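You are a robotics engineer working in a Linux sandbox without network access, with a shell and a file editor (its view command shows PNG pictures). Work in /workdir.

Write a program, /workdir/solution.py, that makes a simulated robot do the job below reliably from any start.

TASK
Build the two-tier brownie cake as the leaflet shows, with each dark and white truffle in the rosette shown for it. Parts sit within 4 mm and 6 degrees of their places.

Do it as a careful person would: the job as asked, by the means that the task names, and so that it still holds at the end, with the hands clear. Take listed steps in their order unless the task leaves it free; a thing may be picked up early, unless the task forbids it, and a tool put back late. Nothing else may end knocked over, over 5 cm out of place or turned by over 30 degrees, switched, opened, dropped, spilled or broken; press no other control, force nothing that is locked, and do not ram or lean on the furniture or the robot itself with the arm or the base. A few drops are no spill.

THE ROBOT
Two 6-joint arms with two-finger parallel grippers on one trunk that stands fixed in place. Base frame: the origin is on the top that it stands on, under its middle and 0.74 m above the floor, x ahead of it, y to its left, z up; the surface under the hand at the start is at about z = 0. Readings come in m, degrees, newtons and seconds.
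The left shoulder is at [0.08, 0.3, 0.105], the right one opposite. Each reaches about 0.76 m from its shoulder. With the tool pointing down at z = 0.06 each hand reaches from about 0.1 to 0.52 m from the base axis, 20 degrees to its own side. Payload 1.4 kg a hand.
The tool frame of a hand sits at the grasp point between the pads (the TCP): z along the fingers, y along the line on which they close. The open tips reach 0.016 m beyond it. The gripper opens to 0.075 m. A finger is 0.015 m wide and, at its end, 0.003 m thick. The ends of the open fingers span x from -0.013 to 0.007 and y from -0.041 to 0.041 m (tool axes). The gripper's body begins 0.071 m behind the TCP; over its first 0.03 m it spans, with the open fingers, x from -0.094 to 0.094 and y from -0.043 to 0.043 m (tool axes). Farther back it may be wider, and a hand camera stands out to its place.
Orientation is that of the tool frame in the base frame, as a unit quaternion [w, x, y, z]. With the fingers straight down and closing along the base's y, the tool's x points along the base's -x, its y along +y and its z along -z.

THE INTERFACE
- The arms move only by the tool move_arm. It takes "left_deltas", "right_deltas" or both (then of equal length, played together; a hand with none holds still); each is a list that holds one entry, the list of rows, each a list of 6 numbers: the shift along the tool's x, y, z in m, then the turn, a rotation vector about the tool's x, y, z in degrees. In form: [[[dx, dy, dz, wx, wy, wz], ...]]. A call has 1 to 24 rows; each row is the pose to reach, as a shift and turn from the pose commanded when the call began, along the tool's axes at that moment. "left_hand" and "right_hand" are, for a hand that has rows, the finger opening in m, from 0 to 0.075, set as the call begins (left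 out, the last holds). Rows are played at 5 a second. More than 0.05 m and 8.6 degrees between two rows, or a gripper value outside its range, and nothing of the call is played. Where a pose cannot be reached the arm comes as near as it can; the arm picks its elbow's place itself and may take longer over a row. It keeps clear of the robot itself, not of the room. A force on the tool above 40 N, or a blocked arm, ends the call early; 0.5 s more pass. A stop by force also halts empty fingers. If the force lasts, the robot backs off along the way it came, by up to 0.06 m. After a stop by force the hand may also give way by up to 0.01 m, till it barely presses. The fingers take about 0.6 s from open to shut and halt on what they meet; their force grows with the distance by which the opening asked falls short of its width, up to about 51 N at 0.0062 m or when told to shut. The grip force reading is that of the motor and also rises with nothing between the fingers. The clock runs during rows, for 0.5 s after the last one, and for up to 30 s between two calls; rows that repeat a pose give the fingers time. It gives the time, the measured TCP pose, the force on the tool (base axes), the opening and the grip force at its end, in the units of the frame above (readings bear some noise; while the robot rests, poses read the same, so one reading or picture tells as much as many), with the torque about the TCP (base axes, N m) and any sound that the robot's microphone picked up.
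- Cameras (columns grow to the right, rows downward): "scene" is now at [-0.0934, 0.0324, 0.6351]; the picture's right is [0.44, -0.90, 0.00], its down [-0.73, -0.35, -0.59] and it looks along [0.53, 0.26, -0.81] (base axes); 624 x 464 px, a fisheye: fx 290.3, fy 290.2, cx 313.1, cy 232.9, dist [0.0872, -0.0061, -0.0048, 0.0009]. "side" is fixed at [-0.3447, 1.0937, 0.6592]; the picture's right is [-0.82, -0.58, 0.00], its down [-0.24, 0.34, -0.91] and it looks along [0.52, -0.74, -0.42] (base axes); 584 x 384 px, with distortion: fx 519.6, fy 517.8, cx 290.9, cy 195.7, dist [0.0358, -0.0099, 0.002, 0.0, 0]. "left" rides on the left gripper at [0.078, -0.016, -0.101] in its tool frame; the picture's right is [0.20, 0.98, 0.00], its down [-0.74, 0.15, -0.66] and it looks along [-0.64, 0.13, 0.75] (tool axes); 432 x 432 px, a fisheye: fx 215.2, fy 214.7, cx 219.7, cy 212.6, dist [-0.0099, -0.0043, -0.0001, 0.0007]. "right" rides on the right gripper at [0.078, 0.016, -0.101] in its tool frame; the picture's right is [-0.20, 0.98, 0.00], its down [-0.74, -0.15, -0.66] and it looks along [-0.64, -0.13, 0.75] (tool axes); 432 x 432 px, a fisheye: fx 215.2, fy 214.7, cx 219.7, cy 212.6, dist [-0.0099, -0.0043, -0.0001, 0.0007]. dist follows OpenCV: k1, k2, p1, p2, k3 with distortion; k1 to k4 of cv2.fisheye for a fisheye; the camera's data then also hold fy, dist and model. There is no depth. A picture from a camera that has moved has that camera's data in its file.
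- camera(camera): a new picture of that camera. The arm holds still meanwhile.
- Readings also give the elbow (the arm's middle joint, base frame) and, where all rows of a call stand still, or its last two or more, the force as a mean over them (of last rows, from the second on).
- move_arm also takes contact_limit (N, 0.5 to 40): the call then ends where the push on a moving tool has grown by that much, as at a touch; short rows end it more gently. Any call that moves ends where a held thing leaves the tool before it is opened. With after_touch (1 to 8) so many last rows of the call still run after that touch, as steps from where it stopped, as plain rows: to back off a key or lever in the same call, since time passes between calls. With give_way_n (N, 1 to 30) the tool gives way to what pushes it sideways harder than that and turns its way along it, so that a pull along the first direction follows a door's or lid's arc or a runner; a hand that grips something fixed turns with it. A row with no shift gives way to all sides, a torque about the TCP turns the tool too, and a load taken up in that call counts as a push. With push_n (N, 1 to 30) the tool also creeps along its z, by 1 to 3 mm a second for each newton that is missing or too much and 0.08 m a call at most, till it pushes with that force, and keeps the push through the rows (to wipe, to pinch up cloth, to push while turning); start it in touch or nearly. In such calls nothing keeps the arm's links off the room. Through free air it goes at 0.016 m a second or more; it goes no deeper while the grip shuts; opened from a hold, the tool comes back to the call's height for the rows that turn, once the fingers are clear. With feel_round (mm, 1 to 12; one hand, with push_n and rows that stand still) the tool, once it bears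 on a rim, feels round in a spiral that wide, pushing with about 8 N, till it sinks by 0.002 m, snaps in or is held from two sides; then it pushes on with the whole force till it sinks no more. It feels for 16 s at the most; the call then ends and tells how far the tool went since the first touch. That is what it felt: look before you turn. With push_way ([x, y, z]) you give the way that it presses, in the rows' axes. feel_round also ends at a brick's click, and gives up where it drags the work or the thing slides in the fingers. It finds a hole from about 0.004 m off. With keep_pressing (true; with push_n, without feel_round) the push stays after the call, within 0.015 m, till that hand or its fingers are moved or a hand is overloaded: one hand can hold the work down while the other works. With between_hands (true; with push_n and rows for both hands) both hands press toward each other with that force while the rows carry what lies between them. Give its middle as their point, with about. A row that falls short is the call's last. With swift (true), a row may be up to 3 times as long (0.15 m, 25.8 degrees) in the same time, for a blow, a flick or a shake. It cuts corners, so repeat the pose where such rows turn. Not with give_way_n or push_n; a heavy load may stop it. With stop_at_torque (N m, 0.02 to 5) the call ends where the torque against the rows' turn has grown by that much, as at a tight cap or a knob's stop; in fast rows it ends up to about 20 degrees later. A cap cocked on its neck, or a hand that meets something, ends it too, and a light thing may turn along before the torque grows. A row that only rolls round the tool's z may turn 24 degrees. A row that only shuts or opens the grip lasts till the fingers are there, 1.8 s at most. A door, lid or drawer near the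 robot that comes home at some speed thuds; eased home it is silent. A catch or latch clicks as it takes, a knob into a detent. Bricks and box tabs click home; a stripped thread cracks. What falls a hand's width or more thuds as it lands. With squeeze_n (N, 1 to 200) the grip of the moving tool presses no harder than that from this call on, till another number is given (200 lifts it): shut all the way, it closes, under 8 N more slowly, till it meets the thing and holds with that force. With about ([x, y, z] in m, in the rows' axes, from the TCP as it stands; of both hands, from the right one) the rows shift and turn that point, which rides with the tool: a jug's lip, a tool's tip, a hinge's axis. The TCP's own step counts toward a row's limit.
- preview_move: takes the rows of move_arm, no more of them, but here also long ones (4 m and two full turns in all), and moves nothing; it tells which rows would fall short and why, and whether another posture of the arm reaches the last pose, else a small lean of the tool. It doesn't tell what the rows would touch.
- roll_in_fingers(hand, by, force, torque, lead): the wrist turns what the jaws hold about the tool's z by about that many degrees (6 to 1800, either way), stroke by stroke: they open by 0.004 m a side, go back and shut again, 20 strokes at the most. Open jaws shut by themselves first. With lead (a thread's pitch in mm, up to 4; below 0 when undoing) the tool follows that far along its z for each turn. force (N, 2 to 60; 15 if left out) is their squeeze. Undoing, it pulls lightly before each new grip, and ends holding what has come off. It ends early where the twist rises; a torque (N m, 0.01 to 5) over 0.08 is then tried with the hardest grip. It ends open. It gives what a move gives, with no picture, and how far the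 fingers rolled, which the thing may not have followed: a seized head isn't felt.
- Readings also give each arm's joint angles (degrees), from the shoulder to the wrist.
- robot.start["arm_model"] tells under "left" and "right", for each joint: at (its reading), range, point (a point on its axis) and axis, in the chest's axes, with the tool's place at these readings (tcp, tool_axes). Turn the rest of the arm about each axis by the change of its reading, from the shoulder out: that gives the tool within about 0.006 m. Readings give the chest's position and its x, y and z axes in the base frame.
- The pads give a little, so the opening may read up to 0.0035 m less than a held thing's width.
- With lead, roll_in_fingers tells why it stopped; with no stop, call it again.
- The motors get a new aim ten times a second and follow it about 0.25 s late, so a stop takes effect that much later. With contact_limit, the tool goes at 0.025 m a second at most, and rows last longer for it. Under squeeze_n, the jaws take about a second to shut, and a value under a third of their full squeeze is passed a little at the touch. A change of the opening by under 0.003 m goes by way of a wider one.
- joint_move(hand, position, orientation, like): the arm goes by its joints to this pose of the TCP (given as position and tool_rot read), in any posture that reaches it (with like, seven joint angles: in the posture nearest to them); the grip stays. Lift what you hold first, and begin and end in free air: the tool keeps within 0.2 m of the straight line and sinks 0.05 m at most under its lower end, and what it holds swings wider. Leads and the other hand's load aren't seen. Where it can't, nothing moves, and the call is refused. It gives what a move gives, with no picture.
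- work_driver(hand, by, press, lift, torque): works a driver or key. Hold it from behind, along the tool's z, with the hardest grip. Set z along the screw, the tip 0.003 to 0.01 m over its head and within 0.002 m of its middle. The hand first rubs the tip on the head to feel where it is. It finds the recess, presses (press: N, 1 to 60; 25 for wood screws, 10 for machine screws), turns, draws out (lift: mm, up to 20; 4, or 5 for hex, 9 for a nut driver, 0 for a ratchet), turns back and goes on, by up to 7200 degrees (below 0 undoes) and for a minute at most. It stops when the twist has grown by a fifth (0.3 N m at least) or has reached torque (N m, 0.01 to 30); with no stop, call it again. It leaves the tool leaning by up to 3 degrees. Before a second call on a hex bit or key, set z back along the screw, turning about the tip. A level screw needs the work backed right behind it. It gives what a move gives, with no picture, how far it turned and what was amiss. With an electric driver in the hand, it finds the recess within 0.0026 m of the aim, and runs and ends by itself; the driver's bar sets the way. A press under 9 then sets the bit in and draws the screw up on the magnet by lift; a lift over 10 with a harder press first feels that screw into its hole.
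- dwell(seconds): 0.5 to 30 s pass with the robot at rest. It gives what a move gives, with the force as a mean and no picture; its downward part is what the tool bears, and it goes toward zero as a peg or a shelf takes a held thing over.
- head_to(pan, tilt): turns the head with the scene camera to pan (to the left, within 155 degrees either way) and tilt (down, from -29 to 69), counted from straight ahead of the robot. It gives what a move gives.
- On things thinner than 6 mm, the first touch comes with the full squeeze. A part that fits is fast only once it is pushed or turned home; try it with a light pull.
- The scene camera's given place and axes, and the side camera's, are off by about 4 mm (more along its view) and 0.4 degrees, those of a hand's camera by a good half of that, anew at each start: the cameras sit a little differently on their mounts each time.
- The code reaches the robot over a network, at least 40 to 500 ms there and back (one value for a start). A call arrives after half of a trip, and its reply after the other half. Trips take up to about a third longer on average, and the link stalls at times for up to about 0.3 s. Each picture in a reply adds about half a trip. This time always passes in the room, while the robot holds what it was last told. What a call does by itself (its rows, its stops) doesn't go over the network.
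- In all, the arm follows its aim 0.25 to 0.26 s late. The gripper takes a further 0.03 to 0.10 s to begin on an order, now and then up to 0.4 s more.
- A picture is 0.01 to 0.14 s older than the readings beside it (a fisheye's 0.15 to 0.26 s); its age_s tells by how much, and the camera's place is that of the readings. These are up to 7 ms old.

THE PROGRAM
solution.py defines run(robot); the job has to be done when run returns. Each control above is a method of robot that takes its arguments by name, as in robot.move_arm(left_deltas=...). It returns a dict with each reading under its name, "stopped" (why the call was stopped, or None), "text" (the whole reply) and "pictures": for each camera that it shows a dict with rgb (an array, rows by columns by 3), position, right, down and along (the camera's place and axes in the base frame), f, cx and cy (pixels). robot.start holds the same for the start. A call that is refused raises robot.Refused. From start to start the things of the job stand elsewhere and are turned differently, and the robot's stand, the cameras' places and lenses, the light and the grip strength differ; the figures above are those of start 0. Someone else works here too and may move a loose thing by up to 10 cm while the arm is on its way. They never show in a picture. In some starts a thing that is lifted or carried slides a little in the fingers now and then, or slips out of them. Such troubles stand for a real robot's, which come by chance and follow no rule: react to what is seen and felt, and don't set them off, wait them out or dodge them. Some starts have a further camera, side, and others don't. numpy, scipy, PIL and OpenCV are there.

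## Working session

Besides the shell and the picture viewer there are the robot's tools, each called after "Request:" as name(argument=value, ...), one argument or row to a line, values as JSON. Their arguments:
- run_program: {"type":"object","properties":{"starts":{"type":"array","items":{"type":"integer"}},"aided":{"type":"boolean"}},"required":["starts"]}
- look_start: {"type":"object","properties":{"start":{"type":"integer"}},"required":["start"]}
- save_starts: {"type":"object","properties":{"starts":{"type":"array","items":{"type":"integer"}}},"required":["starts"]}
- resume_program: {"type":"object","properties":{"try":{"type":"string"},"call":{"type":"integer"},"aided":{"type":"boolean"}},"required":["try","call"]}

Start 0 reads:
time_s: 0.0
left_position: [0.3974, 0.2945, 0.1144]
left_tool_rot: [-0.005, -0.003, 1.0, -0.006]
left_force: [-1.2, 0.4, -0.3]
left_ft_torque: [0.0, -0.07, 0.0]
left_grip_width: 0.0748
left_grip_force: 0.0
left_joint angles: [0.5, 25.1, 0.0, 76.4, 79.1, 89.2, 0.9]
left_elbow: [0.1903, 0.301, 0.3456]
right_position: [0.3977, -0.2952, 0.122]
right_tool_rot: [-0.01, 0.003, 1.0, 0.005]
right_force: [-0.4, 1.6, -0.5]
right_ft_torque: [0.01, 0.01, -0.01]
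right_grip_width: 0.0751
right_grip_force: 0.1
right_joint angles: [0.4, 25.9, 0.0, 73.6, 81.7, 89.4, 0.7]
right_elbow: [0.1948, -0.3003, 0.3424]
chest position: [-0.0001, 0.0001, 0.105]
chest axes: [[1.0, 0.0, 0.0], [0.0, 1.0, 0.0], [0.0, 0.0, 1.0]]
head pan, tilt: [25.9, 53.8]
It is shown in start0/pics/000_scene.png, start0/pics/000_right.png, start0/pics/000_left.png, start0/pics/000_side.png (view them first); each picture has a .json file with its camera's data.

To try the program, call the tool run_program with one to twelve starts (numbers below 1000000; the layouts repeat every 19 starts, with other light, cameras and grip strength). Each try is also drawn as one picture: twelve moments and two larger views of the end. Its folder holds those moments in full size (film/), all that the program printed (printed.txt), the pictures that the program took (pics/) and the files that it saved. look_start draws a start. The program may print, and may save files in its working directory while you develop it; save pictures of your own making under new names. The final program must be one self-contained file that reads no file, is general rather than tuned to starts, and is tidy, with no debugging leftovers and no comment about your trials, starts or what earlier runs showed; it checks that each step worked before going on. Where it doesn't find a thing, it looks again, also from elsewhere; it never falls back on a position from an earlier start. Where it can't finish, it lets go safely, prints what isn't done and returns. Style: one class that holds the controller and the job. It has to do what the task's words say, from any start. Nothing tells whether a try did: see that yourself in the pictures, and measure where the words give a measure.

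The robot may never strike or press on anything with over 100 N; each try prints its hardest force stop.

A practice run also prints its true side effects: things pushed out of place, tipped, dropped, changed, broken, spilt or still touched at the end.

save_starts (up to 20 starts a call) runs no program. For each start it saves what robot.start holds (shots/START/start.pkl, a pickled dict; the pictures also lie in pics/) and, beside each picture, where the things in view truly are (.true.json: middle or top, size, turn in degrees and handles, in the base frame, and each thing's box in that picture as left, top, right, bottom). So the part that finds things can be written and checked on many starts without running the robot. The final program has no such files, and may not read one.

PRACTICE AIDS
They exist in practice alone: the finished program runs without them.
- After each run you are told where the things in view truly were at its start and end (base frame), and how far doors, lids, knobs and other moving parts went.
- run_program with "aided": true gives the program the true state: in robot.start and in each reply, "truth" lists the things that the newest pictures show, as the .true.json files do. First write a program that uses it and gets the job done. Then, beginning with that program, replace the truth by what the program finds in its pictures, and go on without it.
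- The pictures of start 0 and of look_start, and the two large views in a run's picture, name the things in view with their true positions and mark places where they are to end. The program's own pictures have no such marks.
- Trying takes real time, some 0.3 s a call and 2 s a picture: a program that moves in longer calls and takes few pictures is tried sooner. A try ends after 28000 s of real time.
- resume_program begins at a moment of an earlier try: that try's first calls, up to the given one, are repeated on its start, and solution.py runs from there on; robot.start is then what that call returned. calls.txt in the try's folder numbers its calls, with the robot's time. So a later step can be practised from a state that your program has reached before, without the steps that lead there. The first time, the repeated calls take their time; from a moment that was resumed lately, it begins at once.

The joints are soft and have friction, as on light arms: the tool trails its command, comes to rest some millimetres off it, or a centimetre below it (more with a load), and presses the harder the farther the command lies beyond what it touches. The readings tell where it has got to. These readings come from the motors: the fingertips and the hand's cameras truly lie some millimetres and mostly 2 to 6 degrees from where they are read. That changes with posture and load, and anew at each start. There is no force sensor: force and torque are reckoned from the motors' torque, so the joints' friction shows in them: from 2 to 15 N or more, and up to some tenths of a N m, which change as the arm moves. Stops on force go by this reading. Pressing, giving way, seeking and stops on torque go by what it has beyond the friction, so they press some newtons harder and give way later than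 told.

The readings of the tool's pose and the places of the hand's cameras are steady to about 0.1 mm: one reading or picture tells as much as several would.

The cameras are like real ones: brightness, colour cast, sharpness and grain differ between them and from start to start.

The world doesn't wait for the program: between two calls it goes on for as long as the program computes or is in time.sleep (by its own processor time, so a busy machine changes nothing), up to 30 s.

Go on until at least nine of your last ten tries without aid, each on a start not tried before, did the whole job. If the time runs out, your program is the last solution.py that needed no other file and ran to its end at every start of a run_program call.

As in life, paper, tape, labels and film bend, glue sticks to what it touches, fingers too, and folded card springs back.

```bash
cd /workdir; ls -laR . | head -50; cat start0/pics/*.json; nproc; free -g; python3 -V; pip list 2>/dev/null
```

```text
.:
total 16
drwxr-xr-x  4 agent agent 4096 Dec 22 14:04 .
drwxr-xr-x 22 root  root  4096 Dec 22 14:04 ..
drwxr-xr-x  2 agent agent 4096 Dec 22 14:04 pics
drwxr-xr-x  3 agent agent 4096 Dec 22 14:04 start0

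./pics:
total 8
drwxr-xr-x 2 agent agent 4096 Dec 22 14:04 .
drwxr-xr-x 4 agent agent 4096 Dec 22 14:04 ..

./start0:
total 12
drwxr-xr-x 3 agent agent 4096 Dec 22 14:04 .
drwxr-xr-x 4 agent agent 4096 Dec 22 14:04 ..
drwxr-xr-x 2 agent agent 4096 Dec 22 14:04 pics

./start0/pics:
total 1192
drwxr-xr-x 2 agent agent   4096 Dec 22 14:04 .
drwxr-xr-x 3 agent agent   4096 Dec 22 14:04 ..
-rw-r--r-- 1 agent agent    276 Jan  1  1970 000_left.json
-rw-r--r-- 1 agent agent 243168 Jan  1  1970 000_left.png
-rw-r--r-- 1 agent agent    277 Jan  1  1970 000_right.json
-rw-r--r-- 1 agent agent 228426 Jan  1  1970 000_right.png
-rw-r--r-- 1 agent agent    274 Jan  1  1970 000_scene.json
-rw-r--r-- 1 agent agent 408065 Jan  1  1970 000_scene.png
-rw-r--r-- 1 agent agent    274 Jan  1  1970 000_side.json
-rw-r--r-- 1 agent agent 309986 Jan  1  1970 000_side.png
{"position": [0.3206, 0.2795, 0.216], "right": [-0.2114, 0.9773, -0.0104], "down": [0.7435, 0.1677, 0.6473], "along": [0.6344, 0.1292, -0.7622], "f": 215.2, "cx": 219.7, "cy": 212.6, "fy": 214.7, "dist": [-0.0099, -0.0043, -0.0001, 0.0007], "model": "fisheye", "age_s": 0.197}{"position": [0.3224, -0.2801, 0.2246], "right": [0.2067, 0.9783, 0.0067], "down": [0.7506, -0.1629, 0.6405], "along": [0.6277, -0.1274, -0.768], "f": 215.2, "cx": 219.7, "cy": 212.6, "fy": 214.7, "dist": [-0.0099, -0.0043, -0.0001, 0.0007], "model": "fisheye", "age_s": 0.213}{"position": [-0.0934, 0.0324, 0.6351], "right": [0.4375, -0.8992, 0.0], "down": [-0.7257, -0.3531, -0.5905], "along": [0.531, 0.2583, -0.8071], "f": 290.3, "cx": 313.1, "cy": 232.9, "fy": 290.2, "dist": [0.0872, -0.0061, -0.0048, 0.0009], "model": "fisheye", "age_s": 0.21}{"position": [-0.3447, 1.0937, 0.6592], "right": [-0.8169, -0.5768, 0.0], "down": [-0.2409, 0.3412, -0.9086], "along":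 [0.5241, -0.7422, -0.4177], "f": 519.6, "cx": 290.9, "cy": 195.7, "fy": 517.8, "dist": [0.0358, -0.0099, 0.002, 0.0, 0], "model": "radial", "age_s": 0.058}2
               total        used        free      shared  buff/cache   available
Mem:               3           0           3           0           0           3
Swap:              0           0           0
Python 3.13.15
```

View /workdir/start0/pics/000_scene.png

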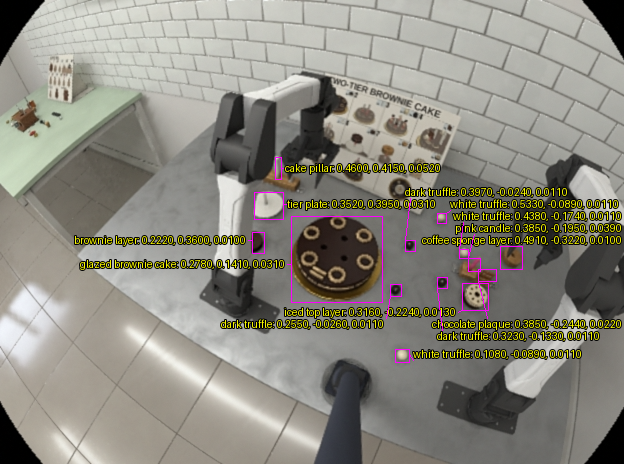

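View /workdir/start0/pics/000_right.png

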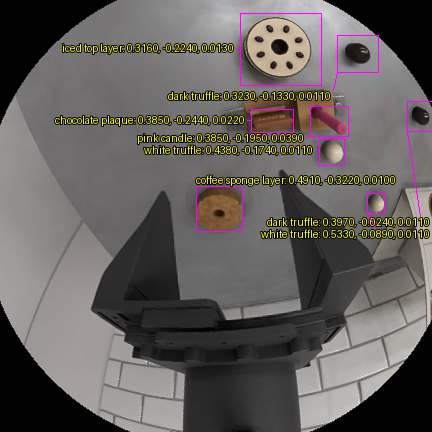

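View /workdir/start0/pics/000_left.png

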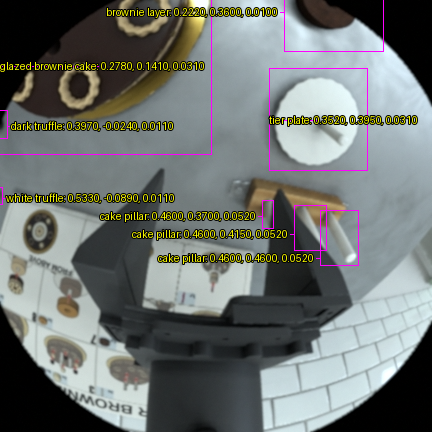

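View /workdir/start0/pics/000_side.png

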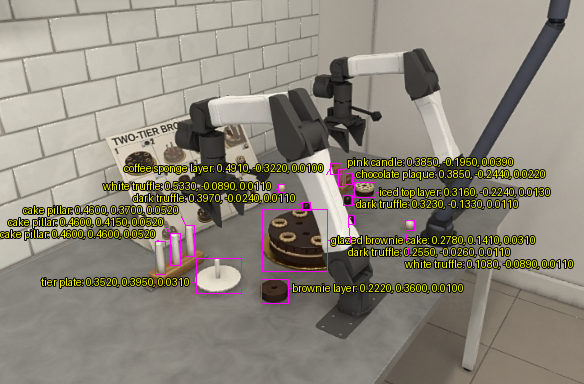

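Request:
save_starts(
  starts=[0,1,2,3,4,5,6,7,8,9,10,11,12,13,14,15,16,17,18],
)

```text
shots/0: start.pkl, pics/000_scene.true.json, pics/000_right.true.json, pics/000_left.true.json, pics/000_side.true.json
shots/1: start.pkl, pics/000_scene.true.json, pics/000_right.true.json, pics/000_left.true.json, pics/000_side.true.json
shots/2: start.pkl, pics/000_scene.true.json, pics/000_right.true.json, pics/000_left.true.json, pics/000_side.true.json
shots/3: start.pkl, pics/000_scene.true.json, pics/000_right.true.json, pics/000_left.true.json, pics/000_side.true.json
shots/4: start.pkl, pics/000_scene.true.json, pics/000_right.true.json, pics/000_left.true.json, pics/000_side.true.json
shots/5: start.pkl, pics/000_scene.true.json, pics/000_right.true.json, pics/000_left.true.json, pics/000_side.true.json
shots/6: start.pkl, pics/000_scene.true.json, pics/000_right.true.json, pics/000_left.true.json, pics/000_side.true.json
shots/7: start.pkl, pics/000_scene.true.json, pics/000_right.true.json, pics/000_left.true.json, pics/000_side.true.json
shots/8: start.pkl, pics/000_scene.true.json, pics/000_right.true.json, pics/000_left.true.json, pics/000_side.true.json
shots/9: start.pkl, pics/000_scene.true.json, pics/000_right.true.json, pics/000_left.true.json, pics/000_side.true.json
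shots/10: start.pkl, pics/000_scene.true.json, pics/000_right.true.json, pics/000_left.true.json, pics/000_side.true.json
shots/11: start.pkl, pics/000_scene.true.json, pics/000_right.true.json, pics/000_left.true.json, pics/000_side.true.json
shots/12: start.pkl, pics/000_scene.true.json, pics/000_right.true.json, pics/000_left.true.json, pics/000_side.true.json
shots/13: start.pkl, pics/000_scene.true.json, pics/000_right.true.json, pics/000_left.true.json, pics/000_side.true.json
shots/14: start.pkl, pics/000_scene.true.json, pics/000_right.true.json, pics/000_left.true.json, pics/000_side.true.json
shots/15: start.pkl, pics/000_scene.true.json, pics/000_right.true.json, pics/000_left.true.json, pics/000_side.true.json
shots/16: start.pkl, pics/000_scene.true.json, pics/000_right.true.json, pics/000_left.true.json, pics/000_side.true.json
shots/17: start.pkl, pics/000_scene.true.json, pics/000_right.true.json, pics/000_left.true.json, pics/000_side.true.json
shots/18: start.pkl, pics/000_scene.true.json, pics/000_right.true.json, pics/000_left.true.json, pics/000_side.true.json
```

```bash
cd /workdir; ls -la shots/0 shots/0/pics; cat shots/0/pics/000_scene.true.json; echo; python3 -c "
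import pickle
d=pickle.load(open('shots/0/start.pkl','rb'))
for k,v in d.items():
    if k=='pictures':
        for c,p in v.items(): print(c,{a:(b if a!='rgb' else b.shape) for a,b in p.items()})
    else: print(k,':',v)
import cv2,scipy,numpy,PIL
print(cv2.__version__,scipy.__version__,numpy.__version__,PIL.__version__)
"; python3 -c "import matplotlib; print(matplotlib.__version__)"; python3 -c "import torch"; python3 -c "import sklearn"; which gcc g++ cc
```

```text
shots/0:
total 2620
drwxr-xr-x  3 agent agent    4096 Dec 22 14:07 .
drwxr-xr-x 21 agent agent    4096 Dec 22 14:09 ..
drwxr-xr-x  2 agent agent    4096 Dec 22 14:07 pics
-rw-r--r--  1 agent agent 2666649 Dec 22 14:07 start.pkl

shots/0/pics:
total 1148
drwxr-xr-x 2 agent agent   4096 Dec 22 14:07 .
drwxr-xr-x 3 agent agent   4096 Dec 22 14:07 ..
-rw-r--r-- 1 agent agent    276 Jan  1  1970 000_left.json
-rw-r--r-- 1 agent agent 232754 Jan  1  1970 000_left.png
-rw-r--r-- 1 agent agent   2560 Jan  1  1970 000_left.true.json
-rw-r--r-- 1 agent agent    277 Jan  1  1970 000_right.json
-rw-r--r-- 1 agent agent 219184 Jan  1  1970 000_right.png
-rw-r--r-- 1 agent agent   2562 Jan  1  1970 000_right.true.json
-rw-r--r-- 1 agent agent    274 Jan  1  1970 000_scene.json
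-rw-r--r-- 1 agent agent 383285 Jan  1  1970 000_scene.png
-rw-r--r-- 1 agent agent   2740 Jan  1  1970 000_scene.true.json
-rw-r--r-- 1 agent agent    274 Jan  1  1970 000_side.json
-rw-r--r-- 1 agent agent 291616 Jan  1  1970 000_side.png
-rw-r--r-- 1 agent agent   2769 Jan  1  1970 000_side.true.json
{"time_s": 0.0, "things": [{"name": "glazed brownie cake", "centre": [0.278, 0.141, 0.031], "size": [0.236, 0.236, 0.061], "yaw": -98.0, "tilt": 0, "foot_top_z": [0.0, 0.061], "box": [291, 216, 382, 302]}, {"name": "cake pillar", "centre": [0.46, 0.46, 0.052], "size": [0.015, 0.015, 0.095], "yaw": -90.0, "tilt": 0, "foot_top_z": [0.004, 0.099]}, {"name": "cake pillar", "centre": [0.46, 0.415, 0.052], "size": [0.015, 0.015, 0.095], "yaw": -90.0, "tilt": 0, "foot_top_z": [0.004, 0.099], "box": [275, 157, 281, 179]}, {"name": "cake pillar", "centre": [0.46, 0.37, 0.052], "size": [0.015, 0.015, 0.095], "yaw": -90.0, "tilt": 0, "foot_top_z": [0.004, 0.099]}, {"name": "tier plate", "centre": [0.352, 0.395, 0.031], "size": [0.1, 0.1, 0.062], "yaw": -60.0, "tilt": 0, "foot_top_z": [0.0, 0.062], "box": [254, 192, 283, 219]}, {"name": "brownie layer", "centre": [0.222, 0.36, 0.01], "size": [0.059, 0.059, 0.02], "yaw": -162.0, "tilt": 0, "foot_top_z": [0.0, 0.02], "box": [252, 232, 264, 253]}, {"name": "coffee sponge layer", "centre": [0.491, -0.322, 0.01], "size": [0.059, 0.059, 0.02], "yaw": -63.0, "tilt": 0, "foot_top_z": [0.0, 0.02], "box": [500, 246, 522, 269]}, {"name": "iced top layer", "centre": [0.316, -0.224, 0.013], "size": [0.059, 0.059, 0.026], "yaw": -119.0, "tilt": 0, "foot_top_z": [0.0, 0.026], "box": [462, 283, 488, 310]}, {"name": "pink candle", "centre": [0.385, -0.195, 0.039], "size": [0.01, 0.01, 0.07], "yaw": -90.0, "tilt": 0, "foot_top_z": [0.004, 0.074], "box":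 [468, 258, 480, 271]}, {"name": "chocolate plaque", "centre": [0.385, -0.244, 0.022], "size": [0.034, 0.005, 0.036], "yaw": -90.0, "tilt": 0, "foot_top_z": [0.004, 0.04], "box": [478, 269, 496, 281]}, {"name": "dark truffle", "centre": [0.323, -0.133, 0.011], "size": [0.024, 0.024, 0.022], "yaw": 53.0, "tilt": 0, "foot_top_z": [0.0, 0.023], "box": [437, 277, 447, 288]}, {"name": "white truffle", "centre": [0.438, -0.174, 0.011], "size": [0.024, 0.024, 0.022], "yaw": 134.0, "tilt": 0, "foot_top_z": [0.0, 0.023], "box": [459, 249, 468, 258]}, {"name": "dark truffle", "centre": [0.397, -0.024, 0.011], "size": [0.024, 0.024, 0.022], "yaw": -97.0, "tilt": 0, "foot_top_z": [0.0, 0.023], "box": [405, 240, 415, 251]}, {"name": "white truffle", "centre": [0.533, -0.089, 0.011], "size": [0.024, 0.024, 0.022], "yaw": -69.0, "tilt": 0, "foot_top_z": [0.0, 0.023], "box": [437, 213, 446, 223]}, {"name": "dark truffle", "centre": [0.255, -0.026, 0.011], "size": [0.024, 0.024, 0.022], "yaw": -95.0, "tilt": 0, "foot_top_z": [0.0, 0.023], "box": [390, 284, 401, 296]}, {"name": "white truffle", "centre": [0.108, -0.089, 0.011], "size": [0.024, 0.024, 0.022], "yaw": 138.0, "tilt": 0, "foot_top_z": [0.0, 0.023], "box": [395, 349, 409, 362]}]}
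stopped : None
text : time_s: 0.0
left_position: [0.3974, 0.2945, 0.1144]
left_tool_rot: [-0.005, -0.003, 1.0, -0.006]
left_force: [-1.2, 0.4, -0.3]
left_ft_torque: [0.0, -0.07, 0.0]
left_grip_width: 0.0748
left_grip_force: 0.0
left_joint angles: [0.5, 25.1, 0.0, 76.4, 79.1, 89.2, 0.9]
left_elbow: [0.1903, 0.301, 0.3456]
right_position: [0.3977, -0.2952, 0.122]
right_tool_rot: [-0.01, 0.003, 1.0, 0.005]
right_force: [-0.4, 1.6, -0.5]
right_ft_torque: [0.01, 0.01, -0.01]
right_grip_width: 0.0751
right_grip_force: 0.1
right_joint angles: [0.4, 25.9, 0.0, 73.6, 81.7, 89.4, 0.7]
right_elbow: [0.1948, -0.3003, 0.3424]
chest position: [-0.0001, 0.0001, 0.105]
chest axes: [[1.0, 0.0, 0.0], [0.0, 1.0, 0.0], [0.0, 0.0, 1.0]]
head pan, tilt: [25.9, 53.8]
time_s : 0.0
left_position : [0.3974, 0.2945, 0.1144]
left_tool_rot : [-0.005, -0.003, 1.0, -0.006]
left_force : [-1.2, 0.4, -0.3]
left_ft_torque : [0.0, -0.07, 0.0]
left_grip_width : 0.0748
left_grip_force : 0.0
left_joint angles : [0.5, 25.1, 0.0, 76.4, 79.1, 89.2, 0.9]
left_elbow : [0.1903, 0.301, 0.3456]
right_position : [0.3977, -0.2952, 0.122]
right_tool_rot : [-0.01, 0.003, 1.0, 0.005]
right_force : [-0.4, 1.6, -0.5]
right_ft_torque : [0.01, 0.01, -0.01]
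right_grip_width : 0.0751
right_grip_force : 0.1
right_joint angles : [0.4, 25.9, 0.0, 73.6, 81.7, 89.4, 0.7]
right_elbow : [0.1948, -0.3003, 0.3424]
chest position : [-0.0001, 0.0001, 0.105]
chest axes : [[1.0, 0.0, 0.0], [0.0, 1.0, 0.0], [0.0, 0.0, 1.0]]
head pan, tilt : [25.9, 53.8]
scene {'position': array([-0.0934,  0.0324,  0.6351]), 'right': array([ 0.4375, -0.8992,  0.    ]), 'down': array([-0.7257, -0.3531, -0.5905]), 'along': array([ 0.531 ,  0.2583, -0.8071]), 'f': 290.3, 'cx': 313.1, 'cy': 232.9, 'fy': 290.2, 'dist': array([ 0.0872, -0.0061, -0.0048,  0.0009]), 'model': 'fisheye', 'age_s': 0.21, 'rgb': (464, 624, 3)}
right {'position': array([ 0.3224, -0.2801,  0.2246]), 'right': array([0.2067, 0.9783, 0.0067]), 'down': array([ 0.7506, -0.1629,  0.6405]), 'along': array([ 0.6277, -0.1274, -0.768 ]), 'f': 215.2, 'cx': 219.7, 'cy': 212.6, 'fy': 214.7, 'dist': array([-0.0099, -0.0043, -0.0001,  0.0007]), 'model': 'fisheye', 'age_s': 0.213, 'rgb': (432, 432, 3)}
left {'position': array([0.3206, 0.2795, 0.216 ]), 'right': array([-0.2114,  0.9773, -0.0104]), 'down': array([0.7435, 0.1677, 0.6473]), 'along': array([ 0.6344,  0.1292, -0.7622]), 'f': 215.2, 'cx': 219.7, 'cy': 212.6, 'fy': 214.7, 'dist': array([-0.0099, -0.0043, -0.0001,  0.0007]), 'model': 'fisheye', 'age_s': 0.197, 'rgb': (432, 432, 3)}
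side {'position': array([-0.3447,  1.0937,  0.6592]), 'right': array([-0.8169, -0.5768,  0.    ]), 'down': array([-0.2409,  0.3412, -0.9086]), 'along': array([ 0.5241, -0.7422, -0.4177]), 'f': 519.6, 'cx': 290.9, 'cy': 195.7, 'fy': 517.8, 'dist': array([ 0.0358, -0.0099,  0.002 ,  0.    ,  0.    ]), 'model': 'radial', 'age_s': 0.058, 'rgb': (384, 584, 3)}
arm_model : {'left': {'at': [0.46, 25.08, 0.0, 76.39, 79.15, 89.24, 0.9], 'range': [[-148.0, 173.0], [-88.0, 118.0], [0.0, 0.0], [2.0, 175.0], [-88.0, 88.0], [2.0, 178.0], [-118.0, 118.0]], 'point': [[0.06, 0.3, -0.0409], [0.08, 0.2998, 0.0], [0.08, 0.2998, 0.0], [0.1919, 0.2989, 0.2391], [0.4439, 0.2969, 0.2492], [0.4826, 0.2966, 0.1748], [0.4428, 0.2965, 0.1399]], 'axis': [[0.0, 0.0, -1.0], [0.008, 1.0, 0.0], [0.0, 0.0, 0.0], [0.008, 1.0, 0.0], [0.008, 1.0, 0.0], [0.9999, -0.008, -0.0108], [0.0109, 0.0131, 0.9999]], 'slides': [False, False, False, False, False, False, False], 'tcp': [0.3973, 0.2944, 0.0094], 'tool_axes': [[-0.9999, -0.0076, 0.011], [-0.0078, 0.9999, -0.013], [-0.0109, -0.0131, -0.9999]]}, 'right': {'at': [0.43, 25.88, 0.0, 73.61, 81.68, 89.39, 0.71], 'range': [[-148.0, 173.0], [-88.0, 118.0], [0.0, 0.0], [2.0, 175.0], [-88.0, 88.0], [2.0, 178.0], [-118.0, 118.0]], 'point': [[0.06, -0.3, -0.0409], [0.08, -0.2998, 0.0], [0.08, -0.2998, 0.0], [0.1952, -0.299, 0.2376], [0.4468, -0.2971, 0.2563], [0.4847, -0.2968, 0.1815], [0.4445, -0.2967, 0.1471]], 'axis': [[0.0, 0.0, 1.0], [-0.0075, 1.0, 0.0], [0.0, 0.0, 0.0], [-0.0075, 1.0, 0.0], [-0.0075, 1.0, 0.0], [-0.9998, -0.0075, 0.0204], [-0.0205, 0.0105, -0.9997]], 'slides': [False, False, False, False, False, False, False], 'tcp': [0.3979, -0.2952, 0.017], 'tool_axes': [[-0.9998, 0.0049, 0.0206], [0.0051, 0.9999, 0.0103], [-0.0205, 0.0105, -0.9997]]}}
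4.12.0 1.16.1 2.3.5 12.3.0Traceback (most recent call last):
  File "<string>", line 1, in <module>
    import matplotlib; print(matplotlib.__version__)
    ^^^^^^^^^^^^^^^^^
ModuleNotFoundError: No module named 'matplotlib'
Traceback (most recent call last):
  File "<string>", line 1, in <module>
    import torch
ModuleNotFoundError: No module named 'torch'
Traceback (most recent call last):
  File "<string>", line 1, in <module>
    import sklearn
ModuleNotFoundError: No module named 'sklearn'
which: no gcc in (/usr/local/sbin:/usr/local/bin:/usr/sbin:/usr/bin:/sbin:/bin)
which: no g++ in (/usr/local/sbin:/usr/local/bin:/usr/sbin:/usr/bin:/sbin:/bin)
which: no cc in (/usr/local/sbin:/usr/local/bin:/usr/sbin:/usr/bin:/sbin:/bin)
```

```bash
cd /workdir; mkdir -p v; cat > tl.py <<'E'
import pickle,json,numpy as np,cv2
from PIL import Image
def load(s): return pickle.load(open(f'/workdir/shots/{s}/start.pkl','rb'))
def truth(s,c='scene'): return json.load(open(f'/workdir/shots/{s}/pics/000_{c}.true.json'))['things']
def save(n,im,k=1):
    im=np.ascontiguousarray(im)
    if k!=1: im=cv2.resize(im,None,fx=k,fy=k,interpolation=cv2.INTER_CUBIC)
    Image.fromarray(im).save(f'/workdir/v/{n}.png')
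def grid(ims,n):
    h=max(i.shape[0] for i in ims);w=max(i.shape[1] for i in ims)
    R=(len(ims)+n-1)//n
    G=np.zeros((R*h,n*w,3),np.uint8)
    for k,i in enumerate(ims): G[k//n*h:k//n*h+i.shape[0],k%n*w:k%n*w+i.shape[1]]=i
    return G
E
python3 -c "
from tl import *
d=load(0); save('a',d['scene']['rgb'][50:380,200:560],4)
for s in range(19):
    d=load(s)
    print(s,[k for k in d if k in('side',)],d['head pan, tilt'],d['scene']['position'],d['left_position'],d['right_position'],d['chest position'])
    for t in truth(s): print('   ',t['name'],t['centre'],t['size'],t['yaw'],t['tilt']) if s<3 else 0
"
```

```text
Traceback (most recent call last):
  File "<string>", line 3, in <module>
    d=load(0); save('a',d['scene']['rgb'][50:380,200:560],4)
                        ~^^^^^^^^^
KeyError: 'scene'
```

View /workdir/v/a.png

```text
The path /workdir/v/a.png does not exist. Please provide a valid path.
```

```bash
cd /workdir; python3 -c "
from tl import *
d=load(0); save('a',d['pictures']['scene']['rgb'][50:380,200:560],4)
for s in range(19):
    d=load(s); P=d['pictures']
    print(s,[k for k in P if k in('side',)],d['head pan, tilt'],P['scene']['position'],d['left_position'],d['right_position'],d['chest position'],P['scene']['rgb'].shape,P['scene']['f'],P['left']['rgb'].shape,P['left']['f'],P['left']['model'])
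    for t in truth(s): print('   ',t['name'],t['centre'],t['size'],t['yaw'],t['tilt']) if s<3 else 0
"
```

```text
0 ['side'] [25.9, 53.8] [-0.0934  0.0324  0.6351] [0.3974, 0.2945, 0.1144] [0.3977, -0.2952, 0.122] [-0.0001, 0.0001, 0.105] (464, 624, 3) 290.3 (432, 432, 3) 215.2 fisheye
    glazed brownie cake [0.278, 0.141, 0.031] [0.236, 0.236, 0.061] -98.0 0
    cake pillar [0.46, 0.46, 0.052] [0.015, 0.015, 0.095] -90.0 0
    cake pillar [0.46, 0.415, 0.052] [0.015, 0.015, 0.095] -90.0 0
    cake pillar [0.46, 0.37, 0.052] [0.015, 0.015, 0.095] -90.0 0
    tier plate [0.352, 0.395, 0.031] [0.1, 0.1, 0.062] -60.0 0
    brownie layer [0.222, 0.36, 0.01] [0.059, 0.059, 0.02] -162.0 0
    coffee sponge layer [0.491, -0.322, 0.01] [0.059, 0.059, 0.02] -63.0 0
    iced top layer [0.316, -0.224, 0.013] [0.059, 0.059, 0.026] -119.0 0
    pink candle [0.385, -0.195, 0.039] [0.01, 0.01, 0.07] -90.0 0
    chocolate plaque [0.385, -0.244, 0.022] [0.034, 0.005, 0.036] -90.0 0
    dark truffle [0.323, -0.133, 0.011] [0.024, 0.024, 0.022] 53.0 0
    white truffle [0.438, -0.174, 0.011] [0.024, 0.024, 0.022] 134.0 0
    dark truffle [0.397, -0.024, 0.011] [0.024, 0.024, 0.022] -97.0 0
    white truffle [0.533, -0.089, 0.011] [0.024, 0.024, 0.022] -69.0 0
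    dark truffle [0.255, -0.026, 0.011] [0.024, 0.024, 0.022] -95.0 0
    white truffle [0.108, -0.089, 0.011] [0.024, 0.024, 0.022] 138.0 0
1 ['side'] [-2.3, 68.8] [-0.1037 -0.0023  0.618 ] [0.3976, 0.2945, 0.1151] [0.3978, -0.2946, 0.1221] [0.0001, -0.0, 0.105] (464, 624, 3) 290.3 (432, 432, 3) 215.2 fisheye
    glazed brownie cake [0.319, 0.134, 0.031] [0.236, 0.236, 0.061] -87.0 0
    cake pillar [0.46, 0.46, 0.052] [0.015, 0.015, 0.095] -90.0 0
    cake pillar [0.46, 0.415, 0.052] [0.015, 0.015, 0.095] -90.0 0
    cake pillar [0.46, 0.37, 0.052] [0.015, 0.015, 0.095] -90.0 0
    tier plate [0.269, 0.354, 0.031] [0.1, 0.1, 0.062] 94.0 0
    brownie layer [0.269, 0.474, 0.01] [0.059, 0.059, 0.02] 25.0 0
    coffee sponge layer [0.5, 0.089, 0.01] [0.059, 0.059, 0.02] -106.0 0
    iced top layer [0.227, -0.312, 0.013] [0.059, 0.059, 0.026] -119.0 0
    pink candle [0.385, -0.195, 0.039] [0.01, 0.01, 0.07] -90.0 0
    chocolate plaque [0.385, -0.244, 0.022] [0.034, 0.005, 0.036] -90.0 0
    dark truffle [0.344, -0.088, 0.011] [0.024, 0.024, 0.022] -60.0 0
    white truffle [0.119, 0.035, 0.011] [0.024, 0.024, 0.022] 129.0 0
    dark truffle [0.132, -0.172, 0.011] [0.024, 0.024, 0.022] -57.0 0
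    white truffle [0.167, -0.066, 0.011] [0.024, 0.024, 0.022] 26.0 0
    dark truffle [0.465, -0.318, 0.011] [0.024, 0.024, 0.022] -2.0 0
    white truffle [0.495, -0.02, 0.011] [0.024, 0.024, 0.022] 97.0 0
2 ['side'] [53.1, 41.5] [-0.1091  0.0679  0.6524] [0.3974, 0.2946, 0.1138] [0.3979, -0.2946, 0.1219] [0.0001, -0.0, 0.105] (464, 624, 3) 290.3 (432, 432, 3) 215.2 fisheye
    glazed brownie cake [0.286, 0.344, 0.031] [0.236, 0.236, 0.061] -115.0 0
    cake pillar [0.46, 0.66, 0.052] [0.015, 0.015, 0.095] -90.0 0
    cake pillar [0.46, 0.615, 0.052] [0.015, 0.015, 0.095] -90.0 0
    cake pillar [0.46, 0.57, 0.052] [0.015, 0.015, 0.095] -90.0 0
    tier plate [0.084, 0.583, 0.031] [0.1, 0.1, 0.062] 173.0 0
    brownie layer [0.313, 0.76, 0.01] [0.059, 0.059, 0.02] -20.0 0
    coffee sponge layer [0.602, 0.067, 0.01] [0.059, 0.059, 0.02] 82.0 0
    iced top layer [0.249, 0.123, 0.013] [0.059, 0.059, 0.026] -53.0 0
    pink candle [0.385, 0.005, 0.039] [0.01, 0.01, 0.07] -90.0 0
    chocolate plaque [0.385, -0.044, 0.022] [0.034, 0.005, 0.036] -90.0 0
    dark truffle [0.507, 0.335, 0.011] [0.024, 0.024, 0.022] -69.0 0
    white truffle [0.314, -0.077, 0.011] [0.024, 0.024, 0.022] 115.0 0
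    dark truffle [0.482, 0.155, 0.011] [0.024, 0.024, 0.022] -109.0 0
    white truffle [0.287, -0.021, 0.011] [0.024, 0.024, 0.022] -3.0 0
    dark truffle [0.107, 0.055, 0.011] [0.024, 0.024, 0.022] 28.0 0
    white truffle [0.369, 0.149, 0.011] [0.024, 0.024, 0.022] 151.0 0
3 ['side'] [-0.2, 54.2] [-8.630e-02 -3.000e-04  6.347e-01] [0.3973, 0.2946, 0.1088] [0.3978, -0.2942, 0.1216] [-0.0001, 0.0002, 0.1049] (464, 624, 3) 290.3 (432, 432, 3) 215.2 fisheye
4 ['side'] [27.8, 46.0] [-0.088   0.038   0.6458] [0.3977, 0.2951, 0.1152] [0.3978, -0.2953, 0.1224] [0.0001, -0.0, 0.1048] (464, 624, 3) 290.3 (432, 432, 3) 215.2 fisheye
5 ['side'] [8.4, 55.6] [-0.0886  0.0105  0.6329] [0.3957, 0.2944, 0.1194] [0.3974, -0.2944, 0.122] [0.0002, -0.0001, 0.1049] (464, 624, 3) 290.3 (432, 432, 3) 215.2 fisheye
6 ['side'] [0.6, 60.3] [-0.0931  0.0007  0.6272] [0.3979, 0.2947, 0.1138] [0.3987, -0.2949, 0.1216] [0.0001, 0.0001, 0.1049] (464, 624, 3) 290.3 (432, 432, 3) 215.2 fisheye
7 ['side'] [32.5, 58.8] [-0.1021  0.0368  0.629 ] [0.1994, 0.5201, 0.1138] [0.398, -0.2947, 0.1221] [-0.0001, 0.0001, 0.1051] (464, 624, 3) 290.3 (432, 432, 3) 215.2 fisheye
8 ['side'] [11.2, 40.8] [-0.0749  0.0168  0.6522] [0.2574, 0.4779, 0.1275] [0.3996, -0.2953, 0.1278] [0.0, 0.0002, 0.105] (464, 624, 3) 290.3 (432, 432, 3) 215.2 fisheye
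9 ['side'] [-26.5, 56.5] [-0.0963 -0.0318  0.6318] [0.3975, 0.2944, 0.1058] [0.3982, -0.2947, 0.1218] [0.0001, 0.0001, 0.1052] (464, 624, 3) 290.3 (432, 432, 3) 215.2 fisheye
10 ['side'] [-2.6, 68.8] [-0.1037 -0.0026  0.6181] [0.3973, 0.2942, 0.1138] [0.3982, -0.2947, 0.1215] [-0.0002, -0.0001, 0.105] (464, 624, 3) 290.3 (432, 432, 3) 215.2 fisheye
11 ['side'] [2.5, 68.8] [-0.1037  0.0025  0.618 ] [0.3981, 0.2941, 0.1139] [0.3982, -0.2953, 0.1222] [0.0001, 0.0001, 0.1049] (464, 624, 3) 290.3 (432, 432, 3) 215.2 fisheye
12 ['side'] [-16.8, 39.9] [-0.0776 -0.0248  0.6547] [0.3982, 0.2943, 0.1146] [0.3985, -0.2949, 0.1222] [-0.0001, 0.0, 0.1049] (464, 624, 3) 290.3 (432, 432, 3) 215.2 fisheye
13 ['side'] [-0.5, 46.6] [-0.0791 -0.0008  0.645 ] [0.397, 0.2946, 0.1142] [0.3986, -0.2955, 0.1218] [-0.0001, -0.0001, 0.1049] (464, 624, 3) 290.3 (432, 432, 3) 215.2 fisheye
14 ['side'] [5.2, 53.4] [-0.0858  0.0068  0.6357] [0.2492, 0.4847, 0.1137] [0.398, -0.2956, 0.1221] [0.0001, 0.0001, 0.1052] (464, 624, 3) 290.3 (432, 432, 3) 215.2 fisheye
15 ['side'] [6.5, 38.5] [-0.0736  0.0098  0.6568] [0.3975, 0.2945, 0.1151] [0.3976, -0.2948, 0.1225] [-0.0001, -0.0, 0.1049] (464, 624, 3) 290.3 (432, 432, 3) 215.2 fisheye
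16 ['side'] [16.6, 63.9] [-0.1001  0.0179  0.623 ] [0.3978, 0.294, 0.1146] [0.398, -0.2947, 0.1221] [-0.0001, -0.0001, 0.1051] (464, 624, 3) 290.3 (432, 432, 3) 215.2 fisheye
17 ['side'] [18.0, 38.2] [-0.0771  0.0268  0.6571] [0.3974, 0.2941, 0.1141] [0.3982, -0.2952, 0.1216] [-0.0, 0.0, 0.1049] (464, 624, 3) 290.3 (432, 432, 3) 215.2 fisheye
18 ['side'] [7.4, 57.2] [-0.0902  0.009   0.6308] [0.3974, 0.2944, 0.1139] [0.398, -0.2955, 0.1218] [-0.0, 0.0, 0.105] (464, 624, 3) 290.3 (432, 432, 3) 215.2 fisheye
```

View /workdir/v/a.png

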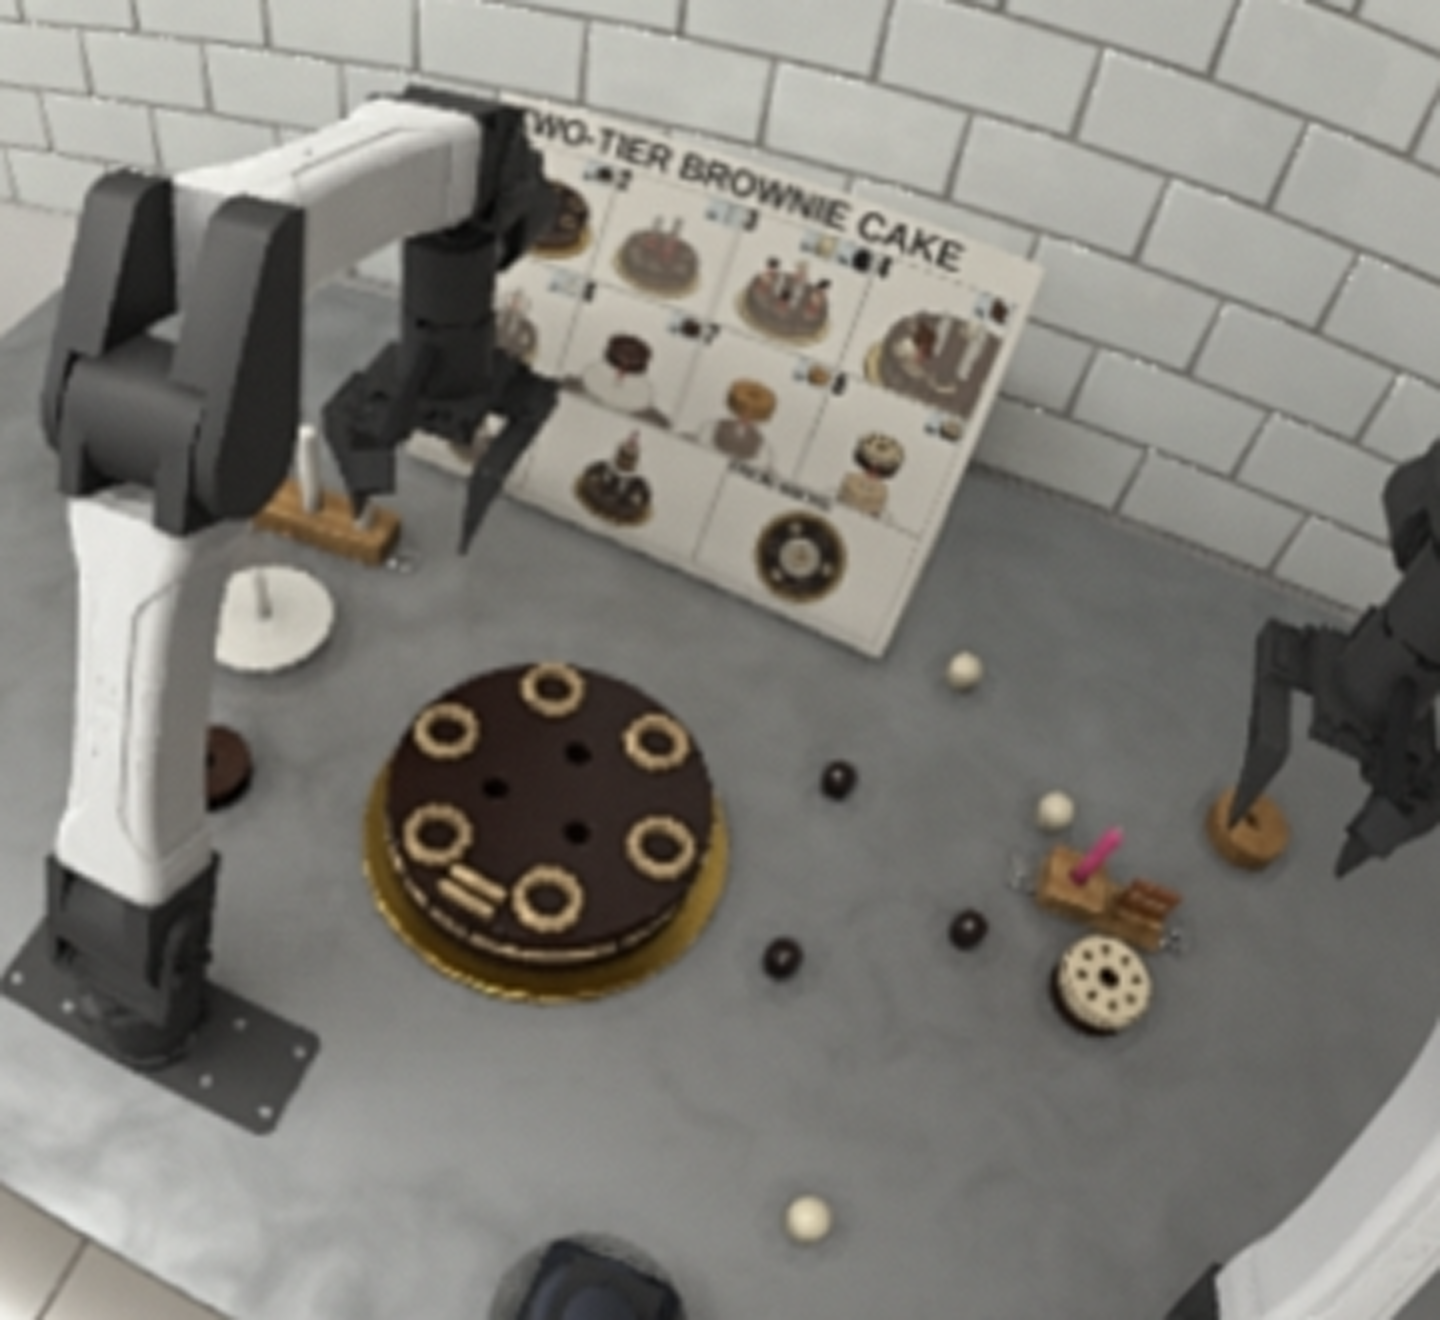

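```bash
cd /workdir; python3 -c "
from tl import *
for k,r in enumerate([range(0,6),range(6,12),range(12,19)]):
    save(f'g{k}',grid([load(s)['pictures']['scene']['rgb'] for s in r],3))
for s in range(19):
    T={}
    for c in ['scene','left','right','side']:
        for t in truth(s,c): T[(t['name'],tuple(t['centre']))]=t
    print(s,len(T),' '.join(f\"{t['name'].split()[0][:4]}{t['name'].split()[1][:2]}({t['centre'][0]:.2f},{t['centre'][1]:.2f}\"+(f\",{t['yaw']:.0f})\" if 'truffle' not in t['name'] and 'layer' not in t['name'] else ')') for t in T.values()))
"
```

```text
0 16 glazbr(0.28,0.14,-98) cakepi(0.46,0.46,-90) cakepi(0.46,0.41,-90) cakepi(0.46,0.37,-90) tierpl(0.35,0.40,-60) browla(0.22,0.36) coffsp(0.49,-0.32) icedto(0.32,-0.22) pinkca(0.39,-0.20,-90) chocpl(0.39,-0.24,-90) darktr(0.32,-0.13) whittr(0.44,-0.17) darktr(0.40,-0.02) whittr(0.53,-0.09) darktr(0.26,-0.03) whittr(0.11,-0.09)
1 16 glazbr(0.32,0.13,-87) cakepi(0.46,0.46,-90) cakepi(0.46,0.41,-90) cakepi(0.46,0.37,-90) tierpl(0.27,0.35,94) browla(0.27,0.47) coffsp(0.50,0.09) icedto(0.23,-0.31) pinkca(0.39,-0.20,-90) chocpl(0.39,-0.24,-90) darktr(0.34,-0.09) whittr(0.12,0.04) darktr(0.13,-0.17) whittr(0.17,-0.07) darktr(0.47,-0.32) whittr(0.49,-0.02)
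2 16 glazbr(0.29,0.34,-115) cakepi(0.46,0.66,-90) cakepi(0.46,0.61,-90) cakepi(0.46,0.57,-90) tierpl(0.08,0.58,173) browla(0.31,0.76) coffsp(0.60,0.07) icedto(0.25,0.12) pinkca(0.39,0.01,-90) chocpl(0.39,-0.04,-90) darktr(0.51,0.34) whittr(0.31,-0.08) darktr(0.48,0.15) whittr(0.29,-0.02) darktr(0.11,0.06) whittr(0.37,0.15)
3 16 glazbr(0.34,0.05,-90) cakepi(0.46,0.36,-90) cakepi(0.46,0.32,-90) cakepi(0.46,0.27,-90) tierpl(0.24,0.29,-145) browla(0.63,0.33) coffsp(0.55,-0.31) icedto(0.44,-0.15) pinkca(0.39,-0.29,-90) chocpl(0.39,-0.34,-90) darktr(0.51,0.07) whittr(0.18,-0.25) darktr(0.30,-0.34) whittr(0.43,-0.25) darktr(0.26,-0.38) whittr(0.19,-0.13)
4 16 glazbr(0.32,0.15,-93) cakepi(0.46,0.46,-90) cakepi(0.46,0.41,-90) cakepi(0.46,0.37,-90) tierpl(0.34,0.45,-178) browla(0.15,0.52) coffsp(0.27,-0.33) icedto(0.40,-0.07) pinkca(0.39,-0.20,-90) chocpl(0.39,-0.24,-90) darktr(0.14,0.11) whittr(0.12,-0.02) darktr(0.22,-0.10) whittr(0.20,-0.22) darktr(0.51,-0.01) whittr(0.28,-0.11)
5 16 glazbr(0.31,0.20,-176) cakepi(0.46,0.56,-90) cakepi(0.46,0.52,-90) cakepi(0.46,0.47,-90) tierpl(0.14,0.43,-154) browla(0.60,0.58) coffsp(0.57,-0.04) icedto(0.53,-0.17) pinkca(0.39,-0.10,-90) chocpl(0.39,-0.14,-90) darktr(0.48,0.09) whittr(0.12,-0.04) darktr(0.30,-0.05) whittr(0.11,0.01) darktr(0.46,-0.07) whittr(0.49,0.24)
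6 16 glazbr(0.25,0.06,-95) cakepi(0.36,0.36,-90) cakepi(0.36,0.32,-90) cakepi(0.36,0.27,-90) tierpl(0.21,0.27,87) browla(0.46,0.37) coffsp(0.51,-0.27) icedto(0.38,-0.35) pinkca(0.28,-0.29,-90) chocpl(0.28,-0.34,-90) darktr(0.06,-0.05) whittr(0.24,-0.18) darktr(0.04,0.14) whittr(0.34,-0.27) darktr(0.31,-0.10) whittr(0.34,-0.20)
7 16 glazbr(0.32,0.19,-88) cakepi(0.46,0.56,-90) cakepi(0.46,0.52,-90) cakepi(0.46,0.47,-90) tierpl(0.34,0.48,12) browla(0.37,0.63) coffsp(0.18,-0.14) icedto(0.51,0.23) pinkca(0.39,-0.10,-90) chocpl(0.39,-0.14,-90) darktr(0.27,0.02) whittr(0.34,0.01) darktr(0.26,-0.15) whittr(0.43,0.03) darktr(0.48,-0.13) whittr(0.52,0.39)
8 16 glazbr(0.30,0.17,-75) cakepi(0.46,0.46,-90) cakepi(0.46,0.41,-90) cakepi(0.46,0.37,-90) tierpl(0.28,0.48,-96) browla(0.54,0.42) coffsp(0.56,-0.12) icedto(0.34,-0.10) pinkca(0.39,-0.20,-90) chocpl(0.39,-0.24,-90) darktr(0.52,0.06) whittr(0.10,-0.17) darktr(0.48,-0.17) whittr(0.44,-0.01) darktr(0.25,-0.01) whittr(0.22,-0.10)
9 16 glazbr(0.33,-0.05,-90) cakepi(0.46,0.26,-96) cakepi(0.46,0.21,-90) cakepi(0.46,0.17,-90) tierpl(0.12,0.10,114) browla(0.26,0.15) coffsp(0.50,-0.43) icedto(0.26,-0.45) pinkca(0.39,-0.40,-90) chocpl(0.39,-0.44,-90) darktr(0.33,-0.33) whittr(0.33,-0.26) darktr(0.52,-0.20) whittr(0.47,-0.30) darktr(0.49,-0.13) whittr(0.12,-0.03)
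10 16 glazbr(0.32,0.15,-86) cakepi(0.46,0.46,-90) cakepi(0.46,0.41,-90) cakepi(0.46,0.37,-90) tierpl(0.19,0.37,-25) browla(0.35,0.37) coffsp(0.48,-0.09) icedto(0.18,-0.13) pinkca(0.39,-0.20,-90) chocpl(0.39,-0.24,-90) darktr(0.51,-0.15) whittr(0.45,-0.31) darktr(0.30,-0.15) whittr(0.23,-0.24) darktr(0.33,-0.08) whittr(0.32,-0.27)
11 16 glazbr(0.33,0.14,-91) cakepi(0.46,0.46,-90) cakepi(0.46,0.41,-90) cakepi(0.46,0.37,-90) tierpl(0.33,0.35,39) browla(0.18,0.37) coffsp(0.30,-0.11) icedto(0.51,0.08) pinkca(0.39,-0.20,-90) chocpl(0.39,-0.24,-90) darktr(0.45,-0.02) whittr(0.43,-0.36) darktr(0.59,-0.06) whittr(0.25,-0.33) darktr(0.43,-0.12) whittr(0.25,-0.23)
12 16 glazbr(0.29,0.10,-91) cakepi(0.41,0.41,-90) cakepi(0.41,0.36,-90) cakepi(0.41,0.32,-90) tierpl(0.53,0.39,82) browla(0.22,0.33) coffsp(0.22,-0.08) icedto(0.34,-0.12) pinkca(0.34,-0.24,-90) chocpl(0.34,-0.29,-90) darktr(0.26,-0.16) whittr(0.25,-0.26) darktr(0.26,-0.32) whittr(0.41,-0.26) darktr(0.46,-0.21) whittr(0.35,-0.05)
13 16 glazbr(0.33,0.15,-90) cakepi(0.46,0.46,-90) cakepi(0.46,0.41,-90) cakepi(0.46,0.37,-90) tierpl(0.34,0.39,121) browla(0.44,0.58) coffsp(0.12,-0.01) icedto(0.38,-0.35) pinkca(0.39,-0.20,-90) chocpl(0.39,-0.24,-90) darktr(0.48,0.08) whittr(0.14,0.16) darktr(0.24,-0.25) whittr(0.42,-0.05) darktr(0.47,-0.17) whittr(0.27,-0.09)
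14 16 glazbr(0.26,0.14,-77) cakepi(0.46,0.46,-90) cakepi(0.46,0.41,-90) cakepi(0.46,0.37,-90) tierpl(0.27,0.41,99) browla(0.55,0.40) coffsp(0.27,-0.08) icedto(0.49,-0.02) pinkca(0.39,-0.20,-90) chocpl(0.39,-0.24,-90) darktr(0.34,-0.18) whittr(0.27,-0.18) darktr(0.29,-0.30) whittr(0.54,-0.20) darktr(0.46,-0.15) whittr(0.45,0.14)
15 16 glazbr(0.28,0.16,93) cakepi(0.46,0.46,-90) cakepi(0.46,0.41,-90) cakepi(0.46,0.37,-90) tierpl(0.28,0.37,-13) browla(0.34,0.54) coffsp(0.16,-0.18) icedto(0.55,-0.26) pinkca(0.39,-0.20,-90) chocpl(0.39,-0.24,-90) darktr(0.21,-0.02) whittr(0.29,-0.06) darktr(0.45,-0.18) whittr(0.26,-0.12) darktr(0.40,-0.08) whittr(0.43,-0.02)
16 16 glazbr(0.30,0.05,-90) cakepi(0.46,0.36,-90) cakepi(0.46,0.32,-90) cakepi(0.46,0.27,-90) tierpl(0.28,0.32,11) browla(0.23,0.48) coffsp(0.53,-0.31) icedto(0.31,-0.16) pinkca(0.39,-0.29,-90) chocpl(0.39,-0.34,-90) darktr(0.39,-0.15) whittr(0.31,-0.49) darktr(0.06,-0.12) whittr(0.13,-0.06) darktr(0.18,-0.28) whittr(0.44,-0.12)
17 16 glazbr(0.35,0.11,102) cakepi(0.46,0.46,-90) cakepi(0.46,0.41,-90) cakepi(0.46,0.37,-90) tierpl(0.23,0.34,35) browla(0.35,0.52) coffsp(0.17,-0.14) icedto(0.29,-0.12) pinkca(0.39,-0.20,-90) chocpl(0.39,-0.24,-90) darktr(0.42,-0.09) whittr(0.30,-0.28) darktr(0.46,-0.15) whittr(0.50,-0.09) darktr(0.17,0.02) whittr(0.49,-0.28)
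18 16 glazbr(0.33,0.05,-89) cakepi(0.46,0.36,-90) cakepi(0.46,0.32,-90) cakepi(0.46,0.27,-90) tierpl(0.56,0.41,108) browla(0.26,0.24) coffsp(0.44,-0.14) icedto(0.56,-0.24) pinkca(0.39,-0.29,-90) chocpl(0.39,-0.34,-90) darktr(0.29,-0.10) whittr(0.25,-0.33) darktr(0.17,0.03) whittr(0.30,-0.36) darktr(0.22,-0.12) whittr(0.25,-0.18)
```

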